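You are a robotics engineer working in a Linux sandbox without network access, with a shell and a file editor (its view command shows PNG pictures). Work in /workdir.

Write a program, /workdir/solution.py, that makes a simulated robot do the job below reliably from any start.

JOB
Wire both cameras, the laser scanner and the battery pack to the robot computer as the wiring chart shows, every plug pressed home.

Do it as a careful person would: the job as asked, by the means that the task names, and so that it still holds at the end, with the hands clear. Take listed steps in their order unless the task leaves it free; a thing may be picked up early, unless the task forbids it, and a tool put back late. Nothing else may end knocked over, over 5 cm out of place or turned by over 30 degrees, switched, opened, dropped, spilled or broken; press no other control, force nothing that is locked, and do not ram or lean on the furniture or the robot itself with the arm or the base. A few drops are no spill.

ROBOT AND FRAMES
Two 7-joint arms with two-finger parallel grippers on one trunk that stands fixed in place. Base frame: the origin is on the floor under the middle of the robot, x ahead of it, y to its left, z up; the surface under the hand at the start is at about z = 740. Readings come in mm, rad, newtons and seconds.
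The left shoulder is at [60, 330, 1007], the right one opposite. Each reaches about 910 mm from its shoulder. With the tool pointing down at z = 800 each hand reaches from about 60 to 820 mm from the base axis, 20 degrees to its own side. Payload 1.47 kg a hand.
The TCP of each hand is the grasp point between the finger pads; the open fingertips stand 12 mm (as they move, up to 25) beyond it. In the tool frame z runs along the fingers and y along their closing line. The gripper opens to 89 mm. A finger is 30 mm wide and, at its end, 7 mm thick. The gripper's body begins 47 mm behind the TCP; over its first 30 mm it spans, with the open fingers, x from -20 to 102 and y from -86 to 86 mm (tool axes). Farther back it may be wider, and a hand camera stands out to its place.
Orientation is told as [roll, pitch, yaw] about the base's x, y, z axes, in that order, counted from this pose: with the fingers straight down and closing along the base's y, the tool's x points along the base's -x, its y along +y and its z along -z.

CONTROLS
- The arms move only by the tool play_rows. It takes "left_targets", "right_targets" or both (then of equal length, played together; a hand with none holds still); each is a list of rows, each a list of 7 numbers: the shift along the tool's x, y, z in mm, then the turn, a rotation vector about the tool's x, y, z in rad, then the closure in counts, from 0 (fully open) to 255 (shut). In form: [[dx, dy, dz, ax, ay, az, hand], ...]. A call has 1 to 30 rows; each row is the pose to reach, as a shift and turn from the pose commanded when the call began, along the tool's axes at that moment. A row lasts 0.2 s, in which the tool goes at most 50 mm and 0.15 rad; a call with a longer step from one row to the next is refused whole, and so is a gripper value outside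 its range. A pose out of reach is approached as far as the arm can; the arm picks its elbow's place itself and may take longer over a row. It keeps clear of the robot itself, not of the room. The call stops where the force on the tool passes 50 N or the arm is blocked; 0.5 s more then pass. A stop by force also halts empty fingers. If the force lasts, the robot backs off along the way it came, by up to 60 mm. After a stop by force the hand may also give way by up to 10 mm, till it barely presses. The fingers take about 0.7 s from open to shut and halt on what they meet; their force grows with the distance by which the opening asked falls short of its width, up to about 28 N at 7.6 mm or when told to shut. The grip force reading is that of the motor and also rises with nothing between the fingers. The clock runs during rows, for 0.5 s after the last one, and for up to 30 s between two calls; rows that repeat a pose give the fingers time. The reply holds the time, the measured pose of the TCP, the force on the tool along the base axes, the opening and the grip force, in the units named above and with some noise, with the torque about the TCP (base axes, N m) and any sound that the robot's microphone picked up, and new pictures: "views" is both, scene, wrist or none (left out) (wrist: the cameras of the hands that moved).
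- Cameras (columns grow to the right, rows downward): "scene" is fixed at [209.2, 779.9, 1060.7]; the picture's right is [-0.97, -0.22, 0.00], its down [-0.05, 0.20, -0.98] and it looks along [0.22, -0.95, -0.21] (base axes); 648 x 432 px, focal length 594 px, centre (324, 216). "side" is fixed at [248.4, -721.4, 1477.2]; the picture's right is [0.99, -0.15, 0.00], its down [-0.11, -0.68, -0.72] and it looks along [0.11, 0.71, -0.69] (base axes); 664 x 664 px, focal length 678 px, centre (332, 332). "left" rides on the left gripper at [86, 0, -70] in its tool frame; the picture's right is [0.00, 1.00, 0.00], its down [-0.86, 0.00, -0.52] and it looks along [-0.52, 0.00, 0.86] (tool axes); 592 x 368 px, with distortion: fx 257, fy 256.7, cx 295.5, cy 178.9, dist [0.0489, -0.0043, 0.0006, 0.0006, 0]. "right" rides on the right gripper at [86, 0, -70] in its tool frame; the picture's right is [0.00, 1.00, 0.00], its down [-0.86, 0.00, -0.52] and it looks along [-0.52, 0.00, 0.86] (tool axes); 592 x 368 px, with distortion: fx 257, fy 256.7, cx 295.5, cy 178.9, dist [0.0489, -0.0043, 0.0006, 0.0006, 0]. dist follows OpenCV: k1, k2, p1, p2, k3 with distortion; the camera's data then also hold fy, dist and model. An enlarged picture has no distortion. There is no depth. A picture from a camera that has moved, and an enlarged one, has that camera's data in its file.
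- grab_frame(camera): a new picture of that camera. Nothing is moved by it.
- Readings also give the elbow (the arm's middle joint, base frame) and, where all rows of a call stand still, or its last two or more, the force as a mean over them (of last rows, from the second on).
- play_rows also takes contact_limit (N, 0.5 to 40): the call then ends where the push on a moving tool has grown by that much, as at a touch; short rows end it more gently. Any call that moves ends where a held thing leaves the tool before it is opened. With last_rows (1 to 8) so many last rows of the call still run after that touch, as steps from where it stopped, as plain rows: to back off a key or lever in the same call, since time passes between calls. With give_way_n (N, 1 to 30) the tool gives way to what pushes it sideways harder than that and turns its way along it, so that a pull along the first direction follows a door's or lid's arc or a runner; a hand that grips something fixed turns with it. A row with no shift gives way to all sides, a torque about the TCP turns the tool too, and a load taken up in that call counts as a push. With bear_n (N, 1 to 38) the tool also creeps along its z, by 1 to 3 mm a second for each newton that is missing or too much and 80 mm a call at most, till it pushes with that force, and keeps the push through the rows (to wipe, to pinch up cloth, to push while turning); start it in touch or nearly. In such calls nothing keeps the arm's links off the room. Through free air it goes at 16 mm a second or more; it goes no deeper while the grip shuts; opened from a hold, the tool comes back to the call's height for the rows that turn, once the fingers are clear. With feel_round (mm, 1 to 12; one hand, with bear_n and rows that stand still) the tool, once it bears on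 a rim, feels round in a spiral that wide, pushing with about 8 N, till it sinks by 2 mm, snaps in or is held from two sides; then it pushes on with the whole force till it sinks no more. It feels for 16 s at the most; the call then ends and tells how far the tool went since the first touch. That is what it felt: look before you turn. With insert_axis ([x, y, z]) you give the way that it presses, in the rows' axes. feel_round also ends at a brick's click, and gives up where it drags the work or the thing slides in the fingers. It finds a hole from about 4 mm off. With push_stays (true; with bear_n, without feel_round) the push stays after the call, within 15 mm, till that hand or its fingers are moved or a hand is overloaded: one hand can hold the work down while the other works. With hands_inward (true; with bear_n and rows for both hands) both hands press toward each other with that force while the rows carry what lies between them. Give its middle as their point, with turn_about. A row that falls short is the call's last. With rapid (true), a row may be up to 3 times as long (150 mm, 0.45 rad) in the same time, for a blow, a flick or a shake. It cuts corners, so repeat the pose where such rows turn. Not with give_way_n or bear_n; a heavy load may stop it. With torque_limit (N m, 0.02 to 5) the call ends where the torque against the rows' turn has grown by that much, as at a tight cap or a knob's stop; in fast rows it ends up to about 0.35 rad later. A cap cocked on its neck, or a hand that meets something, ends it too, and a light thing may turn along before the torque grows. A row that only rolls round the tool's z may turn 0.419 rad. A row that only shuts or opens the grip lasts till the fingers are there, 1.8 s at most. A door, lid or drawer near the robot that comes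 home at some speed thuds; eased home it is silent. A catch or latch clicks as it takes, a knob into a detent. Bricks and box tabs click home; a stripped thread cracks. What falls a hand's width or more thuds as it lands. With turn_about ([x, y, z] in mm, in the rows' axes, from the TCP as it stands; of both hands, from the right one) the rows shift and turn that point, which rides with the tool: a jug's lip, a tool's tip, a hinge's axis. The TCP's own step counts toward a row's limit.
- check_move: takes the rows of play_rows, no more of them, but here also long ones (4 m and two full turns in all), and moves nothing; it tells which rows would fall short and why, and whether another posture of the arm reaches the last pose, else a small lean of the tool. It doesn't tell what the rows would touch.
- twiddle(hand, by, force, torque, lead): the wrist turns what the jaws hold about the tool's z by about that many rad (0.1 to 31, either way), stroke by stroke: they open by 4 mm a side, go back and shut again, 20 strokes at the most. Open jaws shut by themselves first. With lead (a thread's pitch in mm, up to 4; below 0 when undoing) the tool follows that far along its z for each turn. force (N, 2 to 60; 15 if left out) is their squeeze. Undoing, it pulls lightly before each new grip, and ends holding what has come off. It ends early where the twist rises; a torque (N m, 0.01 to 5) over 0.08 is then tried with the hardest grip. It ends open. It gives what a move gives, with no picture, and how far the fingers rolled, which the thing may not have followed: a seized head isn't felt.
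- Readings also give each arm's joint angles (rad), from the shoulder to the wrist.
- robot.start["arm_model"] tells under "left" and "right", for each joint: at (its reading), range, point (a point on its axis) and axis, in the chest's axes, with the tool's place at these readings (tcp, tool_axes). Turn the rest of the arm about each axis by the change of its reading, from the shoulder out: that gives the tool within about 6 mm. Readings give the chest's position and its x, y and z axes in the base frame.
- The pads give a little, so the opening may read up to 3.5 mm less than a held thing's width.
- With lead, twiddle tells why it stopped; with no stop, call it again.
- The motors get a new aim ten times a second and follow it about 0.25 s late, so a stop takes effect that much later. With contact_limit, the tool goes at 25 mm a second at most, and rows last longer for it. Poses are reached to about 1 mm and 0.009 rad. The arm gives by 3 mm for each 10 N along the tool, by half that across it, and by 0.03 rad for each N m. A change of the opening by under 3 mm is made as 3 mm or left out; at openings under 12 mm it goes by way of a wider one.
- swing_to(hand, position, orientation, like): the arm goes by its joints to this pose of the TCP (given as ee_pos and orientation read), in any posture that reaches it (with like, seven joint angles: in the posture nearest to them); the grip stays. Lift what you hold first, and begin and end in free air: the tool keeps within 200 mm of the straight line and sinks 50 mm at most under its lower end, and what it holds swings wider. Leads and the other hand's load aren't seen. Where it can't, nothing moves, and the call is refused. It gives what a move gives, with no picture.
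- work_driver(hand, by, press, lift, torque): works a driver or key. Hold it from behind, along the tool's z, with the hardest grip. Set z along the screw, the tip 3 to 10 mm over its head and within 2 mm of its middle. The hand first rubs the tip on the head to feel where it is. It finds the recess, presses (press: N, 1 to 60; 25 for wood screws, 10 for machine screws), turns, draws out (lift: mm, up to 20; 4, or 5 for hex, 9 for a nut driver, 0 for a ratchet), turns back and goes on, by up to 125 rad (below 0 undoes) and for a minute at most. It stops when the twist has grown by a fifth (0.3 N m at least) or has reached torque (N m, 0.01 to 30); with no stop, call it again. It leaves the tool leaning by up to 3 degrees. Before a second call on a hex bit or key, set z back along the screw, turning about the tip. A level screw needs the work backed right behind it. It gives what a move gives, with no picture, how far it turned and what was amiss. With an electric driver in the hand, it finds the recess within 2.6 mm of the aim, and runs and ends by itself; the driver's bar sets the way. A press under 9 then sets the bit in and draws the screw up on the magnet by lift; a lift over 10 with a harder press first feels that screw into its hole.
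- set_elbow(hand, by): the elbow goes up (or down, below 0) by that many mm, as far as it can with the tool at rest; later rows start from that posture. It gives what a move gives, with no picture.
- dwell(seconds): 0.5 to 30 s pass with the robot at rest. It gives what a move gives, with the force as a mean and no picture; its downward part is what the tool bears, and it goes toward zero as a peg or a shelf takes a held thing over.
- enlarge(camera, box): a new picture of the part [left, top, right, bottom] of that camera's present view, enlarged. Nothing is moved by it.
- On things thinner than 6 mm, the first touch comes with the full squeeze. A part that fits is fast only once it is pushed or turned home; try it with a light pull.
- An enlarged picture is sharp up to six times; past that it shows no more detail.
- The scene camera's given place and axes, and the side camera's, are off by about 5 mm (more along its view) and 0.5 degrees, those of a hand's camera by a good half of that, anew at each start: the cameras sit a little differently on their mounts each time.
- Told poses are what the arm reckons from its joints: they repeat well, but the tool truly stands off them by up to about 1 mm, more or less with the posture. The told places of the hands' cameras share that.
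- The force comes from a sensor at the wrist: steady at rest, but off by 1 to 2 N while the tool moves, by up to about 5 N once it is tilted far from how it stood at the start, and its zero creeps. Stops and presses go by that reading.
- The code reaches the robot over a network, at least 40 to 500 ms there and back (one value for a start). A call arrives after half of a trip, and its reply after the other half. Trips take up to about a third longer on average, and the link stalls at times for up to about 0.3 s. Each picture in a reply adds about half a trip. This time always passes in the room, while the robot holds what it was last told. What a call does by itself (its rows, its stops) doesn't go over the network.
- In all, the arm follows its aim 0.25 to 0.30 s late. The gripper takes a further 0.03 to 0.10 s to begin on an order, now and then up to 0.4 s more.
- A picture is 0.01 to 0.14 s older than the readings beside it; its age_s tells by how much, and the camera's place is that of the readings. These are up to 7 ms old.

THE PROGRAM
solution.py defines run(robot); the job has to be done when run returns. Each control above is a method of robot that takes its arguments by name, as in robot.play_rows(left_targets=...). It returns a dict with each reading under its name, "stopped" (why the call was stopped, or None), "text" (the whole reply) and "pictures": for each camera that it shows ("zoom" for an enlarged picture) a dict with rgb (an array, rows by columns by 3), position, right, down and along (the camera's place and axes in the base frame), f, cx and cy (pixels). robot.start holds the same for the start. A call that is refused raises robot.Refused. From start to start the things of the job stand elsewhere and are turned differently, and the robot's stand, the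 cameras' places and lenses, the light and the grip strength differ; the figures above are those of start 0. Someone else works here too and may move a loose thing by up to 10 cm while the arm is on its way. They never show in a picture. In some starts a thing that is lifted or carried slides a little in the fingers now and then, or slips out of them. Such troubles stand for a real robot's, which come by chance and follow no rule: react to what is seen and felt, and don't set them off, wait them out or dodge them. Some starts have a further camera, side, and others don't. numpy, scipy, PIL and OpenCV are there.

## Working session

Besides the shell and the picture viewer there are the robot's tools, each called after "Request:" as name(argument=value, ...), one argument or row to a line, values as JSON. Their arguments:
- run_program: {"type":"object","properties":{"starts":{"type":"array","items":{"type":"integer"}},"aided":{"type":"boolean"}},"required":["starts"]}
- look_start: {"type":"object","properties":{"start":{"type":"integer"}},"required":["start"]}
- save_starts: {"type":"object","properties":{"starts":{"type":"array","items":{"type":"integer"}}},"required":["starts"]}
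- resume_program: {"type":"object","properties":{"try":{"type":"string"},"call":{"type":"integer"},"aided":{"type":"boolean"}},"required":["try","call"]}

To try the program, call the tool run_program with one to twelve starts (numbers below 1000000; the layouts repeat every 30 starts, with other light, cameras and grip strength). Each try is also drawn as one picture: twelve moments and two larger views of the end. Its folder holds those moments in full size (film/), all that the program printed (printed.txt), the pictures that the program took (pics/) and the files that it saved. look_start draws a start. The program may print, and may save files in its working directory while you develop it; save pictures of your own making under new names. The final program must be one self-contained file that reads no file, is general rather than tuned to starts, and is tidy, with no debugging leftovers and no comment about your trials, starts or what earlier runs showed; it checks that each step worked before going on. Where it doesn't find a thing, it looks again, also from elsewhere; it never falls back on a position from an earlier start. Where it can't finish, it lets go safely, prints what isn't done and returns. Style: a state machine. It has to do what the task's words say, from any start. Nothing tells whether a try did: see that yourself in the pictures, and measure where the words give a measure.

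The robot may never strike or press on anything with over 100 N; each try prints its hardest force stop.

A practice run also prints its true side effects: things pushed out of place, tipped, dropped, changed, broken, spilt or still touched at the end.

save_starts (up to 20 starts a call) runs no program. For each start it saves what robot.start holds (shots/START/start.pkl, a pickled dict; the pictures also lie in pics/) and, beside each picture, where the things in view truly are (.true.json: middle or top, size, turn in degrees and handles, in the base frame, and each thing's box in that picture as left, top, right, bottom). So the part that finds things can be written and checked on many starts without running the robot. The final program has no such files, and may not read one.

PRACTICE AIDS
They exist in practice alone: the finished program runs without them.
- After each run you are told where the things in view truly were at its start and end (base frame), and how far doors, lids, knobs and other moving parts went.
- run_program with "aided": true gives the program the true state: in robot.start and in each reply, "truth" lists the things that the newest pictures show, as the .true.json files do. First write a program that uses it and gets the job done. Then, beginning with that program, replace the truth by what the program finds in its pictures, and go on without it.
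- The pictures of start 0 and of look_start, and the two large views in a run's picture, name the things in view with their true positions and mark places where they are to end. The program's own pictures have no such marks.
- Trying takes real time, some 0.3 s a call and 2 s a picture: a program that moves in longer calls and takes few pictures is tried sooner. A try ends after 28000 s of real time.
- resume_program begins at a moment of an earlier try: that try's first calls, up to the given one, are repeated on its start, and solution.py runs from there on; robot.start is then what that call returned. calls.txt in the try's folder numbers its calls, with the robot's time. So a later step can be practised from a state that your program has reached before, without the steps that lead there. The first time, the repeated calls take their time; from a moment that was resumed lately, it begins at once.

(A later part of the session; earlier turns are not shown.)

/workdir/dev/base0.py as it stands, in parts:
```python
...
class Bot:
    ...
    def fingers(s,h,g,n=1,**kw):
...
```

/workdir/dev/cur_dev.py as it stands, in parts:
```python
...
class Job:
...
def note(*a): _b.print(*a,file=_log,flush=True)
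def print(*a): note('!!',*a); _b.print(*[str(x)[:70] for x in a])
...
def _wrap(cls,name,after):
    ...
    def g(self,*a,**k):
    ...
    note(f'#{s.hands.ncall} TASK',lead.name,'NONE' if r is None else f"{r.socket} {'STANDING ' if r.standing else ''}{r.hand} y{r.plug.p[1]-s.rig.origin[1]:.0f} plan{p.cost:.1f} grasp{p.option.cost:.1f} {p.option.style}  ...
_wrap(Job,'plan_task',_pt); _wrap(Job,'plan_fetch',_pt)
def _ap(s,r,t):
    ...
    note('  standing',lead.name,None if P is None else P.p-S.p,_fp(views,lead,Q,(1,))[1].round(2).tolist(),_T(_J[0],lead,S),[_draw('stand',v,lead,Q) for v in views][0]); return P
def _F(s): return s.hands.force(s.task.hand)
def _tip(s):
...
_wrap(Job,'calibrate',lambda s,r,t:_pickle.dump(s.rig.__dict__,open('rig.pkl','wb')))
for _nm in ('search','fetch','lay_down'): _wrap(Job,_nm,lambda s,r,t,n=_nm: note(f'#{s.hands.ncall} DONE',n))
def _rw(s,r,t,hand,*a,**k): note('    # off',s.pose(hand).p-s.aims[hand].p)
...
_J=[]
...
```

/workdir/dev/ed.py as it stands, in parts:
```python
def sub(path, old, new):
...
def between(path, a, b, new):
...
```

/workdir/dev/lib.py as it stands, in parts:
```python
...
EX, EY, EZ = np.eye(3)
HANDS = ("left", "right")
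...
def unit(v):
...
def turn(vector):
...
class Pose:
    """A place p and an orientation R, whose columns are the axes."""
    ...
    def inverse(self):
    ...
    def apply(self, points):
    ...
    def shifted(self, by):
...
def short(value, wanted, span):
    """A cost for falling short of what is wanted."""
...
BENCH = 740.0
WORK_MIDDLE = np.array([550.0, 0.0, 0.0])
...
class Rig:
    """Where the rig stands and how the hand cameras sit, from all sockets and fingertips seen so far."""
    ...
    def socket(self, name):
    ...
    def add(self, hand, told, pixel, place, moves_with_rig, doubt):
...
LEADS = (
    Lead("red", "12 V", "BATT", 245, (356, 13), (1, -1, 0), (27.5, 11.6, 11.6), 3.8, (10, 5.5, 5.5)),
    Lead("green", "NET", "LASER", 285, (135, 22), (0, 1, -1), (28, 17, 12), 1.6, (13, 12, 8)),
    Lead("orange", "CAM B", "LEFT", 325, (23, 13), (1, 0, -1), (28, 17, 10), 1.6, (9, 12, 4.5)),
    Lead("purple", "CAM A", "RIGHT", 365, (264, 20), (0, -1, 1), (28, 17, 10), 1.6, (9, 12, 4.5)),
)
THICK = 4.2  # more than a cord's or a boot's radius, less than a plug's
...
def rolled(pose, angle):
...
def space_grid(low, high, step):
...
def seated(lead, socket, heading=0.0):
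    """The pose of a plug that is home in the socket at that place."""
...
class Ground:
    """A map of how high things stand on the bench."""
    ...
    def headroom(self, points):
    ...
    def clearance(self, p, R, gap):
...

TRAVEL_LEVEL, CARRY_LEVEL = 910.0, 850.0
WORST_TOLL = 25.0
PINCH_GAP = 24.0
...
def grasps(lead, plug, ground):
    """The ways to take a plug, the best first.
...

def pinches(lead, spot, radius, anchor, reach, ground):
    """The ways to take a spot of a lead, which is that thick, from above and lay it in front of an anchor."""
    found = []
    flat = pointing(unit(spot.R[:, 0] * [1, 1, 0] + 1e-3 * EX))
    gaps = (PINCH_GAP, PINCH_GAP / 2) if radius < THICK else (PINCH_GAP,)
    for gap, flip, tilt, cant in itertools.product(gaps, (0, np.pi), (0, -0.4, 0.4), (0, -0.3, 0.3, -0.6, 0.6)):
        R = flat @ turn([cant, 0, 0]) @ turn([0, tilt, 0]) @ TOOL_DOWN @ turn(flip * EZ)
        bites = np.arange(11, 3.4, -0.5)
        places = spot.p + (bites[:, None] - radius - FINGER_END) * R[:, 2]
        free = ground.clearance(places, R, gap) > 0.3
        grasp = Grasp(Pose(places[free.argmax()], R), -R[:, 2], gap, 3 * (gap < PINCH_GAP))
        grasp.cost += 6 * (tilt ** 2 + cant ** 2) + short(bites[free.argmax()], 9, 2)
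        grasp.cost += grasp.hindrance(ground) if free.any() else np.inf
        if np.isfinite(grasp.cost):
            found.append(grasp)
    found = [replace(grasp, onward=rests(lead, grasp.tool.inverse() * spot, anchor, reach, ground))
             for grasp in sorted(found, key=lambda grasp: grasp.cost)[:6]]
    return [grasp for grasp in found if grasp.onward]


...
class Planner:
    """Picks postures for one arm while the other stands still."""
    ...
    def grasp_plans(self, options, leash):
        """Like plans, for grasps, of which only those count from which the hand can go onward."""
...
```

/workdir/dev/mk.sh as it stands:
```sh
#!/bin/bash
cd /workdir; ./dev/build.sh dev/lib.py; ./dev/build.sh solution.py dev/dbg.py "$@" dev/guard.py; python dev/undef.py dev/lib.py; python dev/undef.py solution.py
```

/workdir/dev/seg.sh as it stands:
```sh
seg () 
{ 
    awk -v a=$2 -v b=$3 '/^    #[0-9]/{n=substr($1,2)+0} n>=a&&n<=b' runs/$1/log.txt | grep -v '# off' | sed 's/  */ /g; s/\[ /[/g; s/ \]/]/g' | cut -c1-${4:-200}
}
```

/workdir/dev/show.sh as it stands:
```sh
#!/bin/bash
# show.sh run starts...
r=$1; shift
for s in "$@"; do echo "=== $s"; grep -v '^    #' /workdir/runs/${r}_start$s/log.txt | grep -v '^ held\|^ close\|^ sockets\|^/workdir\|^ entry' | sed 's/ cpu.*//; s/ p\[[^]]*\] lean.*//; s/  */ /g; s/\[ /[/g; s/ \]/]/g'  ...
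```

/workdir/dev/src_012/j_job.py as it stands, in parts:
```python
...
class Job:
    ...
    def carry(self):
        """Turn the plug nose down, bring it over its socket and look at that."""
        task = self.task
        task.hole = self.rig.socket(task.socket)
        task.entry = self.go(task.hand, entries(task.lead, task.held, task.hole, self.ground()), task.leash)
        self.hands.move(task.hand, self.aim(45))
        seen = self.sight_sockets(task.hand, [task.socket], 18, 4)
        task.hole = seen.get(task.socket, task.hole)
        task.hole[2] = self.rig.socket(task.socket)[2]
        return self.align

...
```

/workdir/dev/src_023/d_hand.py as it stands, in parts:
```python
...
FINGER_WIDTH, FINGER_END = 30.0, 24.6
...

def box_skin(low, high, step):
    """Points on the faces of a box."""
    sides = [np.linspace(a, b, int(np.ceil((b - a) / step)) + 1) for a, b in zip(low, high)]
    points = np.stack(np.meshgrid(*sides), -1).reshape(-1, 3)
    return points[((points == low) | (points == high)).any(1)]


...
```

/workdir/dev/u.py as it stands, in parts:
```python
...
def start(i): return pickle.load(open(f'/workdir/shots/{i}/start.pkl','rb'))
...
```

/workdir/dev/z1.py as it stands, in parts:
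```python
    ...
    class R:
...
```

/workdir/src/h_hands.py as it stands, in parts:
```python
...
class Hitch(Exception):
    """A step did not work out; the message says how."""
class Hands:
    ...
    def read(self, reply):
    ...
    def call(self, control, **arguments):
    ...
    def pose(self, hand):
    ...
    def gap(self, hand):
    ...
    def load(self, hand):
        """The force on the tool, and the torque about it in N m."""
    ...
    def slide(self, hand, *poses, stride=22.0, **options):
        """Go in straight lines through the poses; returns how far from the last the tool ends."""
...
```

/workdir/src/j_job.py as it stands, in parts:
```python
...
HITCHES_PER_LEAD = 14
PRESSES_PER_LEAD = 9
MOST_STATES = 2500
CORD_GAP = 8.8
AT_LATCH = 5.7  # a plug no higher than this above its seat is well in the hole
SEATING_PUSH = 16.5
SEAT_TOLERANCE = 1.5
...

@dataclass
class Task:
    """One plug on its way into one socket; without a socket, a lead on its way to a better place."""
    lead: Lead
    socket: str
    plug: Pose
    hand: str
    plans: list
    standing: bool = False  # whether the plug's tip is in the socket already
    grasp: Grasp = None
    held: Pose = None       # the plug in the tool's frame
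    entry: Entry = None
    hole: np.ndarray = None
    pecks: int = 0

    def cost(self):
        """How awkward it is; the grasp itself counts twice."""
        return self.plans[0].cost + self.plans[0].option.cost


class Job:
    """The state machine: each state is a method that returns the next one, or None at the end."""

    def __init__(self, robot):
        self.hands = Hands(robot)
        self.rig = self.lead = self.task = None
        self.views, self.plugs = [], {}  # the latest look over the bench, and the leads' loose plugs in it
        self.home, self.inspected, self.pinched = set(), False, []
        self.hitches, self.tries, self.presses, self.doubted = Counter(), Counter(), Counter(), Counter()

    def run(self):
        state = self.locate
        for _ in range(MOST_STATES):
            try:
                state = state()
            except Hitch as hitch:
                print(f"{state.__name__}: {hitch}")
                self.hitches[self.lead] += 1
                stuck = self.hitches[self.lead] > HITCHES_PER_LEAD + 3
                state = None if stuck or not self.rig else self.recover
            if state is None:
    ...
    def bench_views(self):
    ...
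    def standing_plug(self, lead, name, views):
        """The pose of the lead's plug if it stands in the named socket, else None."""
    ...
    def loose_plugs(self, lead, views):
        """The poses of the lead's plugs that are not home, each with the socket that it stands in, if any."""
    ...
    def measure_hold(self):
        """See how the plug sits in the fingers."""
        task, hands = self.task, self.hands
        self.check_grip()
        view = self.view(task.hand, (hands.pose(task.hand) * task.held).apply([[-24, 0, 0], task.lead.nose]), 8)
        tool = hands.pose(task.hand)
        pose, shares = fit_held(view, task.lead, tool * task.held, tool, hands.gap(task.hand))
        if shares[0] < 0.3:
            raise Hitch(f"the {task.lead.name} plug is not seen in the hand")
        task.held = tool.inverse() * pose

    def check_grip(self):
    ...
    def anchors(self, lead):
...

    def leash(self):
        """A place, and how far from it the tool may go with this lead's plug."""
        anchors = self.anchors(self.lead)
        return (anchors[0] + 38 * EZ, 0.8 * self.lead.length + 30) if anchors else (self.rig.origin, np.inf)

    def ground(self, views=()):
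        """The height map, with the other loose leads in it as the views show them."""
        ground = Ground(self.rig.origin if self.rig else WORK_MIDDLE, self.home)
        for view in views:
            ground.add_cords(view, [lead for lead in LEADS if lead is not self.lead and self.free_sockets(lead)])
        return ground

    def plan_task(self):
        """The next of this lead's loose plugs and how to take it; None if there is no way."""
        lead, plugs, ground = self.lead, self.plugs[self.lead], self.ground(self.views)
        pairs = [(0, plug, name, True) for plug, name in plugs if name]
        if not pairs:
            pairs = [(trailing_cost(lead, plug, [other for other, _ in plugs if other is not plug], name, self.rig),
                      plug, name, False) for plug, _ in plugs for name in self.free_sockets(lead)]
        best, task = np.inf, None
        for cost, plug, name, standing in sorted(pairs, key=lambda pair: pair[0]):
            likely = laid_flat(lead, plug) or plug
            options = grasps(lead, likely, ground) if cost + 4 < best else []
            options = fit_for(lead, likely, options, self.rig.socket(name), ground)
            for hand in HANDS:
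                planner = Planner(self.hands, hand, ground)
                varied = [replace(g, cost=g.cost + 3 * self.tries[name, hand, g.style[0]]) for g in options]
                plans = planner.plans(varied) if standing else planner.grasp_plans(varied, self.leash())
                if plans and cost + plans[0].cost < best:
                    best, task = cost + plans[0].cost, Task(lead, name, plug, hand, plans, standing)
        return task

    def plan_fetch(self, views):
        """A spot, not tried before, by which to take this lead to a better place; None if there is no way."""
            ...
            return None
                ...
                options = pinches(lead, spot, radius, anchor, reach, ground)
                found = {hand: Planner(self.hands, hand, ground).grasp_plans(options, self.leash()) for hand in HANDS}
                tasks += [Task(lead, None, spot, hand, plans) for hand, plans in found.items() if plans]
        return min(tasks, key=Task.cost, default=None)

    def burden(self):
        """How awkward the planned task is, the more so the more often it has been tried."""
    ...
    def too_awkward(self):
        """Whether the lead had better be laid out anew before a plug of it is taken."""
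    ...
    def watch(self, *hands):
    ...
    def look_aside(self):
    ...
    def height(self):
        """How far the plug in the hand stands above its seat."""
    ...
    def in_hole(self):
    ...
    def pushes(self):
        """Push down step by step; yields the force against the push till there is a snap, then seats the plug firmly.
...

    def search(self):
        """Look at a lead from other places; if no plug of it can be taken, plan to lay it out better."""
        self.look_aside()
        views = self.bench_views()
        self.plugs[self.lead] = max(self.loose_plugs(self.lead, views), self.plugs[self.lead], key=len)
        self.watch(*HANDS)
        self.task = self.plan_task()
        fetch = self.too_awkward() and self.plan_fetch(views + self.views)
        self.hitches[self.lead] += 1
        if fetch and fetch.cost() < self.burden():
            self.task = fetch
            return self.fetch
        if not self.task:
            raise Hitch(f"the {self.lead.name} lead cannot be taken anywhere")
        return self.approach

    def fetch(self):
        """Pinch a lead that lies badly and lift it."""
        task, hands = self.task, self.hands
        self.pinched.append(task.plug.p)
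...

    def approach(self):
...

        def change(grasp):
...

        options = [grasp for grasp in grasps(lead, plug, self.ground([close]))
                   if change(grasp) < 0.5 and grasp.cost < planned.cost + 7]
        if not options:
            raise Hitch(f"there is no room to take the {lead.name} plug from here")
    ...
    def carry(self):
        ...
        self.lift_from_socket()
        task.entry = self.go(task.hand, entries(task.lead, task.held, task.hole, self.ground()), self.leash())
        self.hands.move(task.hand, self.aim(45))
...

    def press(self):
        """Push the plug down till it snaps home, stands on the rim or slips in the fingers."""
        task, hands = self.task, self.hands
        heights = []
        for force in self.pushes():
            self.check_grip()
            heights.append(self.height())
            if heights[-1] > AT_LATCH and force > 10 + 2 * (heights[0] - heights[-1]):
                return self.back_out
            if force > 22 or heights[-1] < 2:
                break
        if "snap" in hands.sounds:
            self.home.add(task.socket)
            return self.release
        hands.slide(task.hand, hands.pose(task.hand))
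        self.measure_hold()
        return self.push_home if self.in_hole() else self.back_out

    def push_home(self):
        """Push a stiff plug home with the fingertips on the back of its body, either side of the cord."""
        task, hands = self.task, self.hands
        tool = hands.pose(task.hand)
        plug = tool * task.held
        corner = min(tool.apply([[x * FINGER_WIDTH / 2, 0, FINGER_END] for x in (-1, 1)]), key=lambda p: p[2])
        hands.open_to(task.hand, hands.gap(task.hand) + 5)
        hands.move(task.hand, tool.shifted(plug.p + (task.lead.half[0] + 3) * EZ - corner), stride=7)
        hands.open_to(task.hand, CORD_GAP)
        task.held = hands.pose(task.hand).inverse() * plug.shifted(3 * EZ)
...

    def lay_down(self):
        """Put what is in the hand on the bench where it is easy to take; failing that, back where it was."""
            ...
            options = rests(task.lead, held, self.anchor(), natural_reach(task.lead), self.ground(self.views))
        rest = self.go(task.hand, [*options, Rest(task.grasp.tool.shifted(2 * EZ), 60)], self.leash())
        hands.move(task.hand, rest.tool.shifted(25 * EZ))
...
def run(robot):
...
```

```bash
cd /workdir && python - <<'E'
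import sys; sys.path.insert(0,'dev')
from ed import *

# ---- pressing again
sub(J,'''AT_LATCH = 5.7  # a plug no higher than this above its seat is well in the hole
''','''PAST_RIM = 3.3  # a tip that has sunk this far has found the hole
AT_LATCH = 5.7  # a plug no higher than this above its seat is well in the hole
''')
between(J,'    def press(self):','    def push_home(self):','''    def press(self):
        """Push the plug down till it snaps home, stands on the rim, jams or slips in the fingers.

        A jammed plug is eased and pressed again while the fingers have room to follow it.
        """
        task, hands = self.task, self.hands
        heights, on_rim = [], task.lead.depth - PAST_RIM
        for force in self.pushes():
            self.check_grip()
            heights.append(self.height())
            stalled = heights[-1] > AT_LATCH and force > 10 + 2 * (heights[0] - heights[-1])
            if stalled and heights[-1] > on_rim:
                return self.back_out
            if stalled or force > 22 + 2 * min(task.jams, 2) or heights[-1] < 2:
                break
        if "snap" in hands.sounds:
            self.home.add(task.socket)
            return self.release
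        hands.slide(task.hand, hands.pose(task.hand))
        self.measure_hold()
        task.jams += 1
        room = lowest_corner(hands.pose(task.hand))[2] - task.hole[2]
        if task.jams % 3 and 2 < self.height() < min(on_rim, room):
            return self.press
        return self.push_home if self.in_hole() else self.back_out

''')
sub(J,'''        corner = min(tool.apply([[x * FINGER_WIDTH / 2, 0, FINGER_END] for x in (-1, 1)]), key=lambda p: p[2])
''','')
sub(J,'''(task.lead.half[0] + 3) * EZ - corner), stride=7)''','''(task.lead.half[0] + 3) * EZ - lowest_corner(tool)), stride=7)''')
sub('src/d_hand.py','''def box_skin(''','''def lowest_corner(tool):
    """The lower end of the fingers' front edge, midway between the two."""
    return min(tool.apply([[x * FINGER_WIDTH / 2, 0, FINGER_END] for x in (-1, 1)]), key=lambda corner: corner[2])


def box_skin(''')

# ---- tasks
between(J,'@dataclass\nclass Task:','    def cost(self):','''@dataclass
class Task:
    """One plug on its way into one socket; without a socket, a lead on its way to a better place."""
    lead: Lead
    socket: str
    plug: Pose
    hand: str
    plans: list
    leash: tuple            # a place, and how far from it the tool may go
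    standing: bool = False  # whether the plug's tip is in the socket already
    outward: bool = False   # whether it is to come out of the socket instead
    grasp: Grasp = None
    held: Pose = None       # the plug in the tool's frame
    entry: Entry = None
    hole: np.ndarray = None
    pecks: int = 0
    jams: int = 0

''')
between(J,'    def leash(self):','    def ground(self','''    def leash(self, cord=np.inf):
        """A place, and how far from it the tool may go with this lead's plug or with so much of its cord."""
        for anchor in self.anchors(self.lead):
            return anchor + 38 * EZ, min(cord, 0.8 * self.lead.length) + 30
        return self.rig.origin, np.inf

''')
sub(J,'''Task(lead, name, plug, hand, plans, standing)''','''Task(lead, name, plug, hand, plans, self.leash(), standing)''')
sub(J,'''                found = {hand: Planner(self.hands, hand, ground).grasp_plans(options, self.leash()) for hand in HANDS}
                tasks += [Task(lead, None, spot, hand, plans) for hand, plans in found.items() if plans]
        return min(tasks, key=Task.cost, default=None)
''','''                leash = self.leash(max(np.linalg.norm(spot.p - anchor), reach) + 20 if radius < THICK else np.inf)
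                found = {hand: Planner(self.hands, hand, ground).grasp_plans(options, leash) for hand in HANDS}
                tasks += [Task(lead, None, spot, hand, plans, leash) for hand, plans in found.items() if plans]
        return min(tasks, key=Task.cost, default=None)

    def plan_hoist(self):
        """How to take this lead's plug that is home, to draw the whole lead out by it; None if there is no way."""
        lead, tasks = self.lead, []
        for name in self.home.intersection(lead.sockets):
            plug = self.standing_plug(lead, name, self.views) or seated(lead, self.rig.socket(name))
            ground = Ground(self.rig.origin, self.home - {name})
            options = [Hoist(**vars(grasp)) for grasp in grasps(lead, plug, ground)[:12]]
            found = {hand: Planner(self.hands, hand, ground).plans(options) for hand in HANDS}
            tasks += [Task(lead, name, plug, hand, plans, (plug.p, np.inf), outward=True)
                      for hand, plans in found.items() if plans]
        return min(tasks, key=Task.cost, default=None)
''')
sub(J,'''task.hole, self.ground()), self.leash())''','''task.hole, self.ground()), task.leash)''')
between(J,'    def search(self):','    def fetch(self):','''    def search(self):
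        """Look at a lead from other places; if no plug of it can be taken, plan to lay it out better."""
        lead = self.lead
        self.look_aside()
        views = self.bench_views()
        self.plugs[lead] = max(self.loose_plugs(lead, views), self.plugs[lead], key=len)
        self.watch(*HANDS)
        self.task = self.plan_task()
        fetch = self.too_awkward() and self.plan_fetch(views + self.views)
        self.hitches[lead] += 1
        if fetch and fetch.cost() < self.burden():
            self.task = fetch
        if self.hoists[lead] < HOISTS_PER_LEAD and self.hitches[lead] > (5 if self.task else 1):
            self.task = self.plan_hoist() or self.task
        if not self.task:
            raise Hitch(f"the {lead.name} lead cannot be taken anywhere")
        return self.approach if self.task.socket else self.fetch

''')
sub(J,'''        self.hitches, self.tries, self.presses, self.doubted = Counter(), Counter(), Counter(), Counter()
''','''        self.hitches, self.tries, self.presses, self.hoists, self.doubted = (Counter() for _ in range(5))
''')
sub(J,'''PRESSES_PER_LEAD = 9
''','''PRESSES_PER_LEAD = 9
HOISTS_PER_LEAD = 2
''')
sub(J,'''        options = [grasp for grasp in grasps(lead, plug, self.ground([close]))
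                   if change(grasp) < 0.5 and grasp.cost < planned.cost + 7]
''','''        ground = self.ground([close], apart_from=task.socket)
        options = [g for g in grasps(lead, plug, ground) if change(g) < 0.5 and g.cost < planned.cost + 7]
''')
sub(J,'''    def ground(self, views=()):
        """The height map, with the other loose leads in it as the views show them."""
        ground = Ground(self.rig.origin if self.rig else WORK_MIDDLE, self.home)
''','''    def ground(self, views=(), apart_from=None):
        """The height map, with the plugs that are home, and the other loose leads as the views show them."""
        ground = Ground(self.rig.origin if self.rig else WORK_MIDDLE, self.home - {apart_from})
''')
sub(J,'''ground = Ground(self.rig.origin, self.home - {name})''','''ground = self.ground(apart_from=name)''')
sub(J,'''        self.check_grip()
        if task.standing:''','''        self.check_grip()
        if task.outward:
            return self.hoist
        if task.standing:''')
sub(J,'''    def lay_down(self):''','''    def hoist(self):
        """Draw a plug out of its socket and lift it till the whole lead hangs free; where it snags, try to one side."""
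        task, hands = self.task, self.hands
        tool = hands.pose(task.hand)
        out, away, *_, top = (Pose(place, tool.R) for place in hoisting(tool))
        self.home.discard(task.socket)
        self.hoists[task.lead] += 1
        self.hitches[task.lead], self.pinched = 0, []
        hands.slide(task.hand, out, stride=3)
        hands.sounds.discard("pop")
        hands.slide(task.hand, away, stride=12, contact_limit=12)
        for aside in (0, 90, -90):
            if hands.slide(task.hand, top.shifted(aside * EY), contact_limit=10) < 40:
                break
            hands.slide(task.hand, hands.pose(task.hand).shifted(-30 * EZ))
        self.measure_hold()
        task.socket, task.grasp.onward = None, spreads(task.lead, task.held, self.ground(self.views))
        return self.lay_down

    def lay_down(self):''')
sub(J,'''Rest(task.grasp.tool.shifted(2 * EZ), 60)], self.leash())''','''Rest(task.grasp.tool.shifted(2 * EZ), 60)], task.leash)''')

# ---- plans
sub(G,'''TRAVEL_LEVEL, CARRY_LEVEL = 910.0, 850.0
''','''class Hoist(Grasp):
    """A grasp by which a plug is drawn out of its socket, and its lead up into the air."""

    def path(self):
        return np.vstack([super().path()[:3], hoisting(self.tool)])


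def hoisting(tool):
    """Places of a tool that holds a plug in its socket: with the plug out, clear of the arching cords, and high up."""
    away = tool.p + 50 * (EZ - unit(tool.R[:, 2] * [1, 1, 0]))
    return np.array([tool.p + 16 * EZ, *np.linspace(away, [*away[:2], HOIST_LEVEL], 3)])


TRAVEL_LEVEL, CARRY_LEVEL, HOIST_LEVEL = 910.0, 850.0, 1200.0
''')
between(G,'@dataclass\nclass Rest:','def pinches(','''@dataclass
class Rest:
    """One way to lay down what is held."""
    tool: Pose
    cost: float = 0.0
    slant: tuple = (0, 0, 30)  # from there to where the hand begins to sink

    def path(self):
        top = self.tool.p + self.slant
        return np.linspace([*top[:2], max(top[2], CARRY_LEVEL)], self.tool.p, 3)


def rests(lead, held, anchor, reach, ground, heading=np.pi):
    """The ways to lay a spot of a lead, held so in the tool's frame, about so far from an anchor and in front of it.

    It is best laid clear of other cords and of the rig.  A plug held by its broad sides is tipped to fall flat.
    """
    way = unit(held.R[:, 0] * [1, 0, 1])
    up = unit(way[2] * way - EZ)
    level = Pose(held.p, np.stack([way, np.cross(up, way), up], 1))
    tips = (0.9, -0.9) if abs(held.R[1, 2]) > 0.6 and not lead.keyless else (0,)
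    found = []
    for bearing, more, tip in itertools.product(np.radians(range(-45, 46, 15)), (0, 16, -16), tips):
        outward = turn((heading + bearing) * EZ)
        spot = Pose([*(anchor + (reach + more) * outward[:, 0])[:2], BENCH + 10], outward)
        rest = rolled(spot, tip) * level.inverse()
        lift = max(3 - ground.clearance(rest.p, rest.R, PINCH_GAP), 0)
        cluttered = ground.headroom(spot.apply(space_grid([-24, -20, 0], [16, 20, 0], 2))) < 9
        x, y, _ = spot.p - ground.origin
        if lift < 25 and abs(y) < 255:
            cost = (bearing / 0.45) ** 2 + (more / 20) ** 2 + (lift / 12) ** 2 + short(-x, min(reach, 150), 15)
            found.append(Rest(rest.shifted(lift * EZ), cost + 4 * cluttered.any() + 9 * cluttered.mean()))
    return sorted(found, key=lambda rest: rest.cost)[:5]


def spreads(lead, held, ground):
    """The ways to lay out, along the front of the rig, a lead that hangs by a plug held so in the tool's frame."""
    found = []
    for x, side in itertools.product((-150, -195), (1, -1)):
        options = rests(lead, held, ground.origin + x * EX, lead.length / 2, ground, side * np.pi / 2)
        found += [replace(rest, slant=(0, -0.8 * side * lead.length, lead.length + 60)) for rest in options[:3]]
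    return found


''')
sub(D,'''def _F(s): return s.hands.force(s.task.hand)''','''def _F(s): return s.hands.load(s.task.hand)[0]''')
sub(D,'''_wrap(Job,'plan_task',_pt); _wrap(Job,'plan_fetch',_pt)''','''_wrap(Job,'plan_task',_pt); _wrap(Job,'plan_fetch',_pt); _wrap(Job,'plan_hoist',_pt)''')
sub(D,'''for _nm in ('search','fetch','lay_down')''','''for _nm in ('search','fetch','hoist','lay_down')''')
E
./dev/mk.sh; cat runs/021_start51/printed.txt | head -5; cat dev/o10.py | head -30; cat dev/o9.py | head -30
```

```text
unused []
unused methods []
long []
from r1 import *
J=load('018_start51',236,'purple'); A=J.hands.arms['right']; G=Ground(J.rig.origin,J.home)
a=np.array([0.9,-0.0,0.0,2.5,-0.5,1.3,2.7]); b=np.array([0.5,0.1,0.5,2.7,1.4,-0.7,2.7])
P=Planner(J.hands,'right',G)
for s in A.swings(a,b): print(A.forward(s)[0].round().tolist(),P.toll(s,J.leash())); print(s)
t=J.plan_task(); print(t.hand,t.socket,[(round(p.cost,1),p.option.style) for p in t.plans])
from o1 import *
import o1
mode=sys.argv[2]
if mode!='old':
    Entry.path=lambda self: self.tool.p + np.array([[45, 50], [0, 45], [0, 0], [50, 20], eval(mode)]) @ [self.away(), EZ]
out=[]
for i in eval(sys.argv[1]):
    o,H,G=setup(i); row=[]
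    for L in LEADS:
        Ps=sorted([P for l,P,_ in tplugs(i) if l is L],key=lambda P:P.p[1])
        for s,a in (L.sockets,L.sockets[::-1]):
            P=Pose([*(o+SOCKETS[a][0]+natural_reach(L)*np.array([-.9,.43*np.sign(SOCKETS[s][0][1]-SOCKETS[a][0][1]),0]))[:2],BENCH+L.half[2]],pointing(np.array([-.9,.43*np.sign(SOCKETS[s][0][1]-SOCKETS[a][0][1]),0])))
            G=Ground(o,{a}); W=fit_for(L,P,grasps(L,P,G),o+SOCKETS[s][0],G)
            pl=[Planner(H,h,G).grasp_plans(W,(o+SOCKETS[a][0]+38*EZ,.8*L.length+30)) for h in HANDS]
            row.append(min([p[0].cost for p in pl if p],default=99))
    print(mode,i,o[:2],np.round(row).astype(int),flush=True)
```

Request:
save_starts(
  starts=[89],
)

```text
shots/89: start.pkl, pics/000_scene.true.json, pics/000_right.true.json, pics/000_left.true.json, pics/000_side.true.json
```

```bash
cd /workdir && cat > dev/z2.py <<'E'

def main(robot):
    st=_pickle.load(open(f'/workdir/shots/{RES["start"]}/start.pkl','rb'))
    now=robot.start; robot.start=st
    J=Job(robot); _J.append(J); H=J.hands
    H.read({k:v for k,v in now.items() if k!='pictures'}); H.call('dwell',seconds=0.5); H.aims=dict(H.poses)
    for h in HANDS: H.counts[h]=int(round((88.8-H.gap(h))/0.349))
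    J.rig=Rig(np.zeros(3)); J.rig.__dict__.update(_pickle.load(open(f'/workdir/runs/{RES["run"]}/rig.pkl','rb')))
    J.home=set(RES['home'])
    for L in LEADS:
        J.presses[L]=len(J.home&set(L.sockets))
        if L.name==RES['lead']: J.hitches[L]=RES.get('hitches',0)
    J.locate=J.choose
    if 'prep' in RES: RES['prep'](J)
    try: J.run()
    except Exception:
        import traceback; note(traceback.format_exc()); _b.print(traceback.format_exc()[-300:])
E
cat > dev/res.sh <<'E'
#!/bin/bash
# res.sh 'dict(...)'
cd /workdir; echo "RES=$1" > /tmp/res.py; ./dev/mk.sh dev/z2.py /tmp/res.py
E
chmod +x dev/res.sh; . dev/seg.sh; seg 024_start89 384 397 120; dev/res.sh "dict(start=89,run='024_start89',home=['12 V','BATT','LASER','NET','CAM A'],lead='purple',hitches=2)"
```

```text
 #384 play_ r t582 p[550.8 75.7 811.4] q[0.8 0.7 0.1 2. -2. 1.1 2.6] F[1. 2.1 11.9] M[0. -24. 7.] gap17.3 heard: snap
 #385 play_ r t584 p[550.7 75.8 811.3] q[0.8 0.7 0.1 1.9 -2. 1.1 2.6] F[-1.4 -0.7 15.9] M[-7. -24. 2.] gap17.3 
 #386 play_ r t585 p[550.6 75.8 811.2] q[0.8 0.7 0.1 2. -2. 1.1 2.6] F[-0.9 -0.4 19.7] M[-11. -32. 3.] gap17.3 
 press 1 release SNAP at [-0.3 0.7 2.7] 0.9@3 1.6@6 2.0@8 3.6@9 4.0@12 4.6@14 8.5@11 8.6@15 8.5@19 end [0.4 0.6] [0.2 0.
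 #387 play_ r t586 p[550.6 75.7 811.2] q[0.8 0.7 0.1 2. -2. 1.1 2.6] F[0.1 1.9 0.7] M[2. 4. 8.] gap17.3 
 #388 play_ r t588 p[550.5 75.7 811.2] q[0.8 0.7 0.1 2. -2. 1.1 2.6] F[-0.7 -0.4 0.3] M[3. 1. 3.] gap22.7 
 #389 play_ r t591 p[490.5 76.3 941.6] q[0.8 0.3 0.2 2.1 -1.8 1.1 2.4] F[-0.9 -0.5 0.3] M[3. 2. 4.] gap22.7 
 #390 swing r t593 p[541.2 -156. 955.8] q[0.5 0.2 0.2 2.1 -1.2 1.2 2.5] F[-0.3 -0.2 0.] M[4. 0. 3.] gap22.7 
 #391 swing r t595 p[470. -291.3 950.9] q[0.3 0. 0.1 2.1 -0.6 1.4 2.6] F[0. 0. 0.] M[2. 1. -3.] gap22.7 
 #392 swing r t596 p[405.4 -299.6 974.4] q[-0.1 -0.1 0.2 2.1 0. 1.5 2.7] F[0. 0.4 -0.5] M[-4. 5. 0.] gap22.7 
 #393 swing r t598 p[416.1 -265.6 1063.1] q[-0.5 -0.2 0.2 2.1 0.6 1.7 2.8] F[-0.4 -0.2 -0.3] M[4. -4. -6.] gap22.7 
#396 TASK purple NONE cpu0.1
 #397 swing l t602 p[478.8 249.9 1021.8] q[-1.3 1. 1.7 1.8 -0.2 1.6 -2.7] F[-0.4 -1.2 0.3] M[16. -5. -1.] gap24.0 
unused []
unused methods []
long []
```

Request:
resume_program(
  try="024_start89",
  call=393,
  aided=true,
)

```text
start 89: the program ran to its end; ended at 1255 s after 487 calls; force stops 0; side effects: rig purple a on the floor; rig purple b on the floor; picture: runs/028_start89/film.png
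truly, at the start (base frame, mm): green lead middle [444.0, 80.0, 743.0]; green plug middle [469.0, 246.0, 746.0], turned -9.0 degrees; green plug middle [419.0, -85.0, 746.0], turned -9.0 degrees; red lead middle [471.0, -18.0, 743.0]; red plug middle [472.0, 128.0, 746.0], turned -1.0 degrees; red plug middle [469.0, -163.0, 746.0], turned -1.0 degrees; orange lead middle [376.0, -66.0, 743.0]; orange plug middle [409.0, 116.0, 745.0], turned -9.0 degrees; orange plug middle [343.0, -248.0, 745.0], turned -9.0 degrees; purple lead middle [368.0, -50.0, 744.0]; purple plug middle [324.0, 149.0, 745.0], turned 6.0 degrees; purple plug middle [424.0, -247.0, 745.0], turned 11.0 degrees; drive unit middle [388.0, -332.0, 771.0], turned -90.0 degrees; battery middle [495.0, -330.0, 751.0], turned -86.0 degrees; drive unit middle [388.0, -418.0, 771.0], turned -90.0 degrees; motor board middle [495.0, -410.0, 751.0], turned -93.0 degrees
truly, at the end (base frame, mm): green lead middle [586.0, 81.0, 878.0]; green plug middle [561.0, 150.0, 790.0], turned 90.0 degrees; green plug middle [575.0, 4.0, 801.0], turned -89.0 degrees; red lead middle [584.0, -76.0, 878.0]; red plug middle [575.0, -31.0, 803.0], turned 82.0 degrees; red plug middle [565.0, -106.0, 796.0], turned -89.0 degrees; orange lead middle [592.0, 129.0, 891.0]; orange plug middle [589.0, 227.0, 803.0], turned 89.0 degrees; orange plug middle [575.0, 40.0, 803.0], turned -90.0 degrees; purple lead middle [524.0, 402.0, 24.0]; purple plug middle [470.0, 543.0, 6.0], turned 106.0 degrees; purple plug middle [522.0, 330.0, 5.0], turned 83.0 degrees; drive unit middle [388.0, -332.0, 771.0], turned -90.0 degrees; battery middle [495.0, -330.0, 751.0], turned -86.0 degrees; drive unit middle [388.0, -418.0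, 771.0], turned -90.0 degrees; motor board middle [495.0, -410.0, 751.0], turned -93.0 degrees
release: the purple plug did not snap home in CAM A
search: the purple lead cannot be taken anywhere
search: the purple lead cannot be taken anywhere
search: the purple lead cannot be taken anywhere
search: the purple lead cannot be taken anywhere
search: the purple lead cannot be taken anywhere
Not done: no plug is home in CAM A, RIGHT
```

```bash
cd /workdir && dev/show.sh 028 89 | grep -v standing | cut -c1-200 | head -50
```

```text
=== 89
#3 TASK purple NONE
#14 TASK purple NONE
#14 TASK purple None left y-87 plan21.5 grasp0.5 ()
#14 DONE search
#22 DONE fetch
#26 DONE lay_down
 plug purple p[-178.3 -124.9 745.3] d[93 -36 0] roll-4 [0.76, 0.71] d001
#35 TASK purple RIGHT right y-125 plan10.8 grasp4.9 (1, 63)
 press 1 SNAP at [0.4 0.1 2.5] 1.1@4 1.7@5 2.2@9 2.5@12 3.4@14 4.3@16 5.8@16 8.5@15 8.6@20 end [0.1 0.3] [0.4 0.1]
 plug orange p[-232. -271.2 744.6] d[-16 -99 1] roll-1 [0.54, 0.26] d006
 plug orange p[-166. 93.6 745.1] d[15 99 1] roll0 [0.47, 0.63] d008
#77 TASK orange LEFT right y94 plan12.5 grasp0.1 (-1, 72)
 press 1 SNAP at [0.2 0.3 2.6] 0.7@4 1.4@6 1.7@8 2.8@9 3.0@10 3.8@13 4.1@15 8.1@13 8.1@16 8.2@18 end [0.3 0.2] [0.5 -0.9]
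 plug orange p[-97.1 -37.9 749.1] d[-69 -66 -30] roll1 [0.82, 0.8] d013
#122 TASK orange CAM B left y-38 plan3.8 grasp1.1 (1, 63)
 press 1 SNAP at [-0.1 0.3 3.3] 1.0@3 2.0@5 2.4@8 3.5@9 3.9@11 4.8@14 8.8@11 9.2@16 9.0@20 end [0.5 0.5] [1.3 -1.1]
INSPECT home ['12 V', 'BATT', 'CAM B', 'LASER', 'LEFT', 'NET']
#207 TASK purple CAM A STANDING left y51 plan3.8 grasp1.4 (1, 45)
 press 0 push_home at [-0.6 1.1 -6.] 7.5@10 end [-0.7 1.] [2. 0.4]
 PUSH_HOME False
 press 0 release at [0.1 0.1 -10.2] 13.1@-1 end [1.1 -0.9] [-0.3 0.5]
!! release: the purple plug did not snap home in CAM A
INSPECT home ['BATT', 'CAM B', 'LASER', 'LEFT', 'NET']
UPPER ['red', 'purple'] of 2
#251 TASK red 12 V STANDING left y-54 plan5.5 grasp2.5 (1, 45)
 press 0 push_home at [-2.8 1.9 -9.] end [-2.8 1.9] [3.3 0.8]
 PUSH_HOME True
 press 0 release at [-3.5 1.9 -9.6] 10.3@5 10.5@7 10.8@10 10.8@14 11.2@16 11.3@19 11.3@22 11.4@25 11.6@29 11.6@31 11.9@34 end [-2. 2.1] [3. -0.1]
 noplug purple [583.3 73.3 812.5] ['d072', 'd073']
#289 TASK purple RIGHT STANDING left y-207 plan5.2 grasp1.6 (1, 63)
 press 1 MISS at [0.2 -0.3 2.5] 0.7@4 0.7@6 0.7@8 0.7@10 end [0.1 0.] [-0.3 0.9]
 press 2 MISS at [0.9 -0.6 3.1] 0.8@4 0.8@6 0.7@8 1.0@11 end [1.4 0.2] [0.6 0.3]
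 press 3 MISS at [-1.4 0.2 2.7] 0.8@3 0.8@6 0.7@9 0.8@11 end [-1.2 0.2] [0.9 -0.3]
 press 4 MISS at [-0.3 1. 2.5] 1.5@3 1.6@5 2.7@6 2.7@9 2.8@12 2.7@15 end [0.5 1.9] [1.5 -0.7]
 press 5 MISS at [0.3 -0.6 2.6] 1.2@3 1.1@6 1.1@9 1.1@11 end [0. -1.] [-0.8 1.2]
 press 6 push_home SNAP at [-0.8 0.2 2.4] 2.0@2 3.3@5 3.5@7 3.8@9 3.8@12 3.9@14 4.0@17 4.0@18 9.0@16 end [0.6 1.] [-1.7 1.6]
 PUSH_HOME True
 press 6 SNAP at [-0.8 1. -7.9] 7.9@6 8.5@7 8.6@10 8.6@11 8.6@15 end [-0.9 1.1] [1.1 0.4]
INSPECT home ['12 V', 'BATT', 'CAM B', 'LASER', 'LEFT', 'NET']
#405 TASK purple NONE
#416 TASK purple NONE
#416 TASK purple NONE
#416 TASK purple NONE
!! search: the purple lead cannot be taken anywhere
#419 TASK purple NONE
#430 TASK purple NONE
#430 TASK purple NONE
#430 TASK purple NONE
!! search: the purple lead cannot be taken anywhere
```

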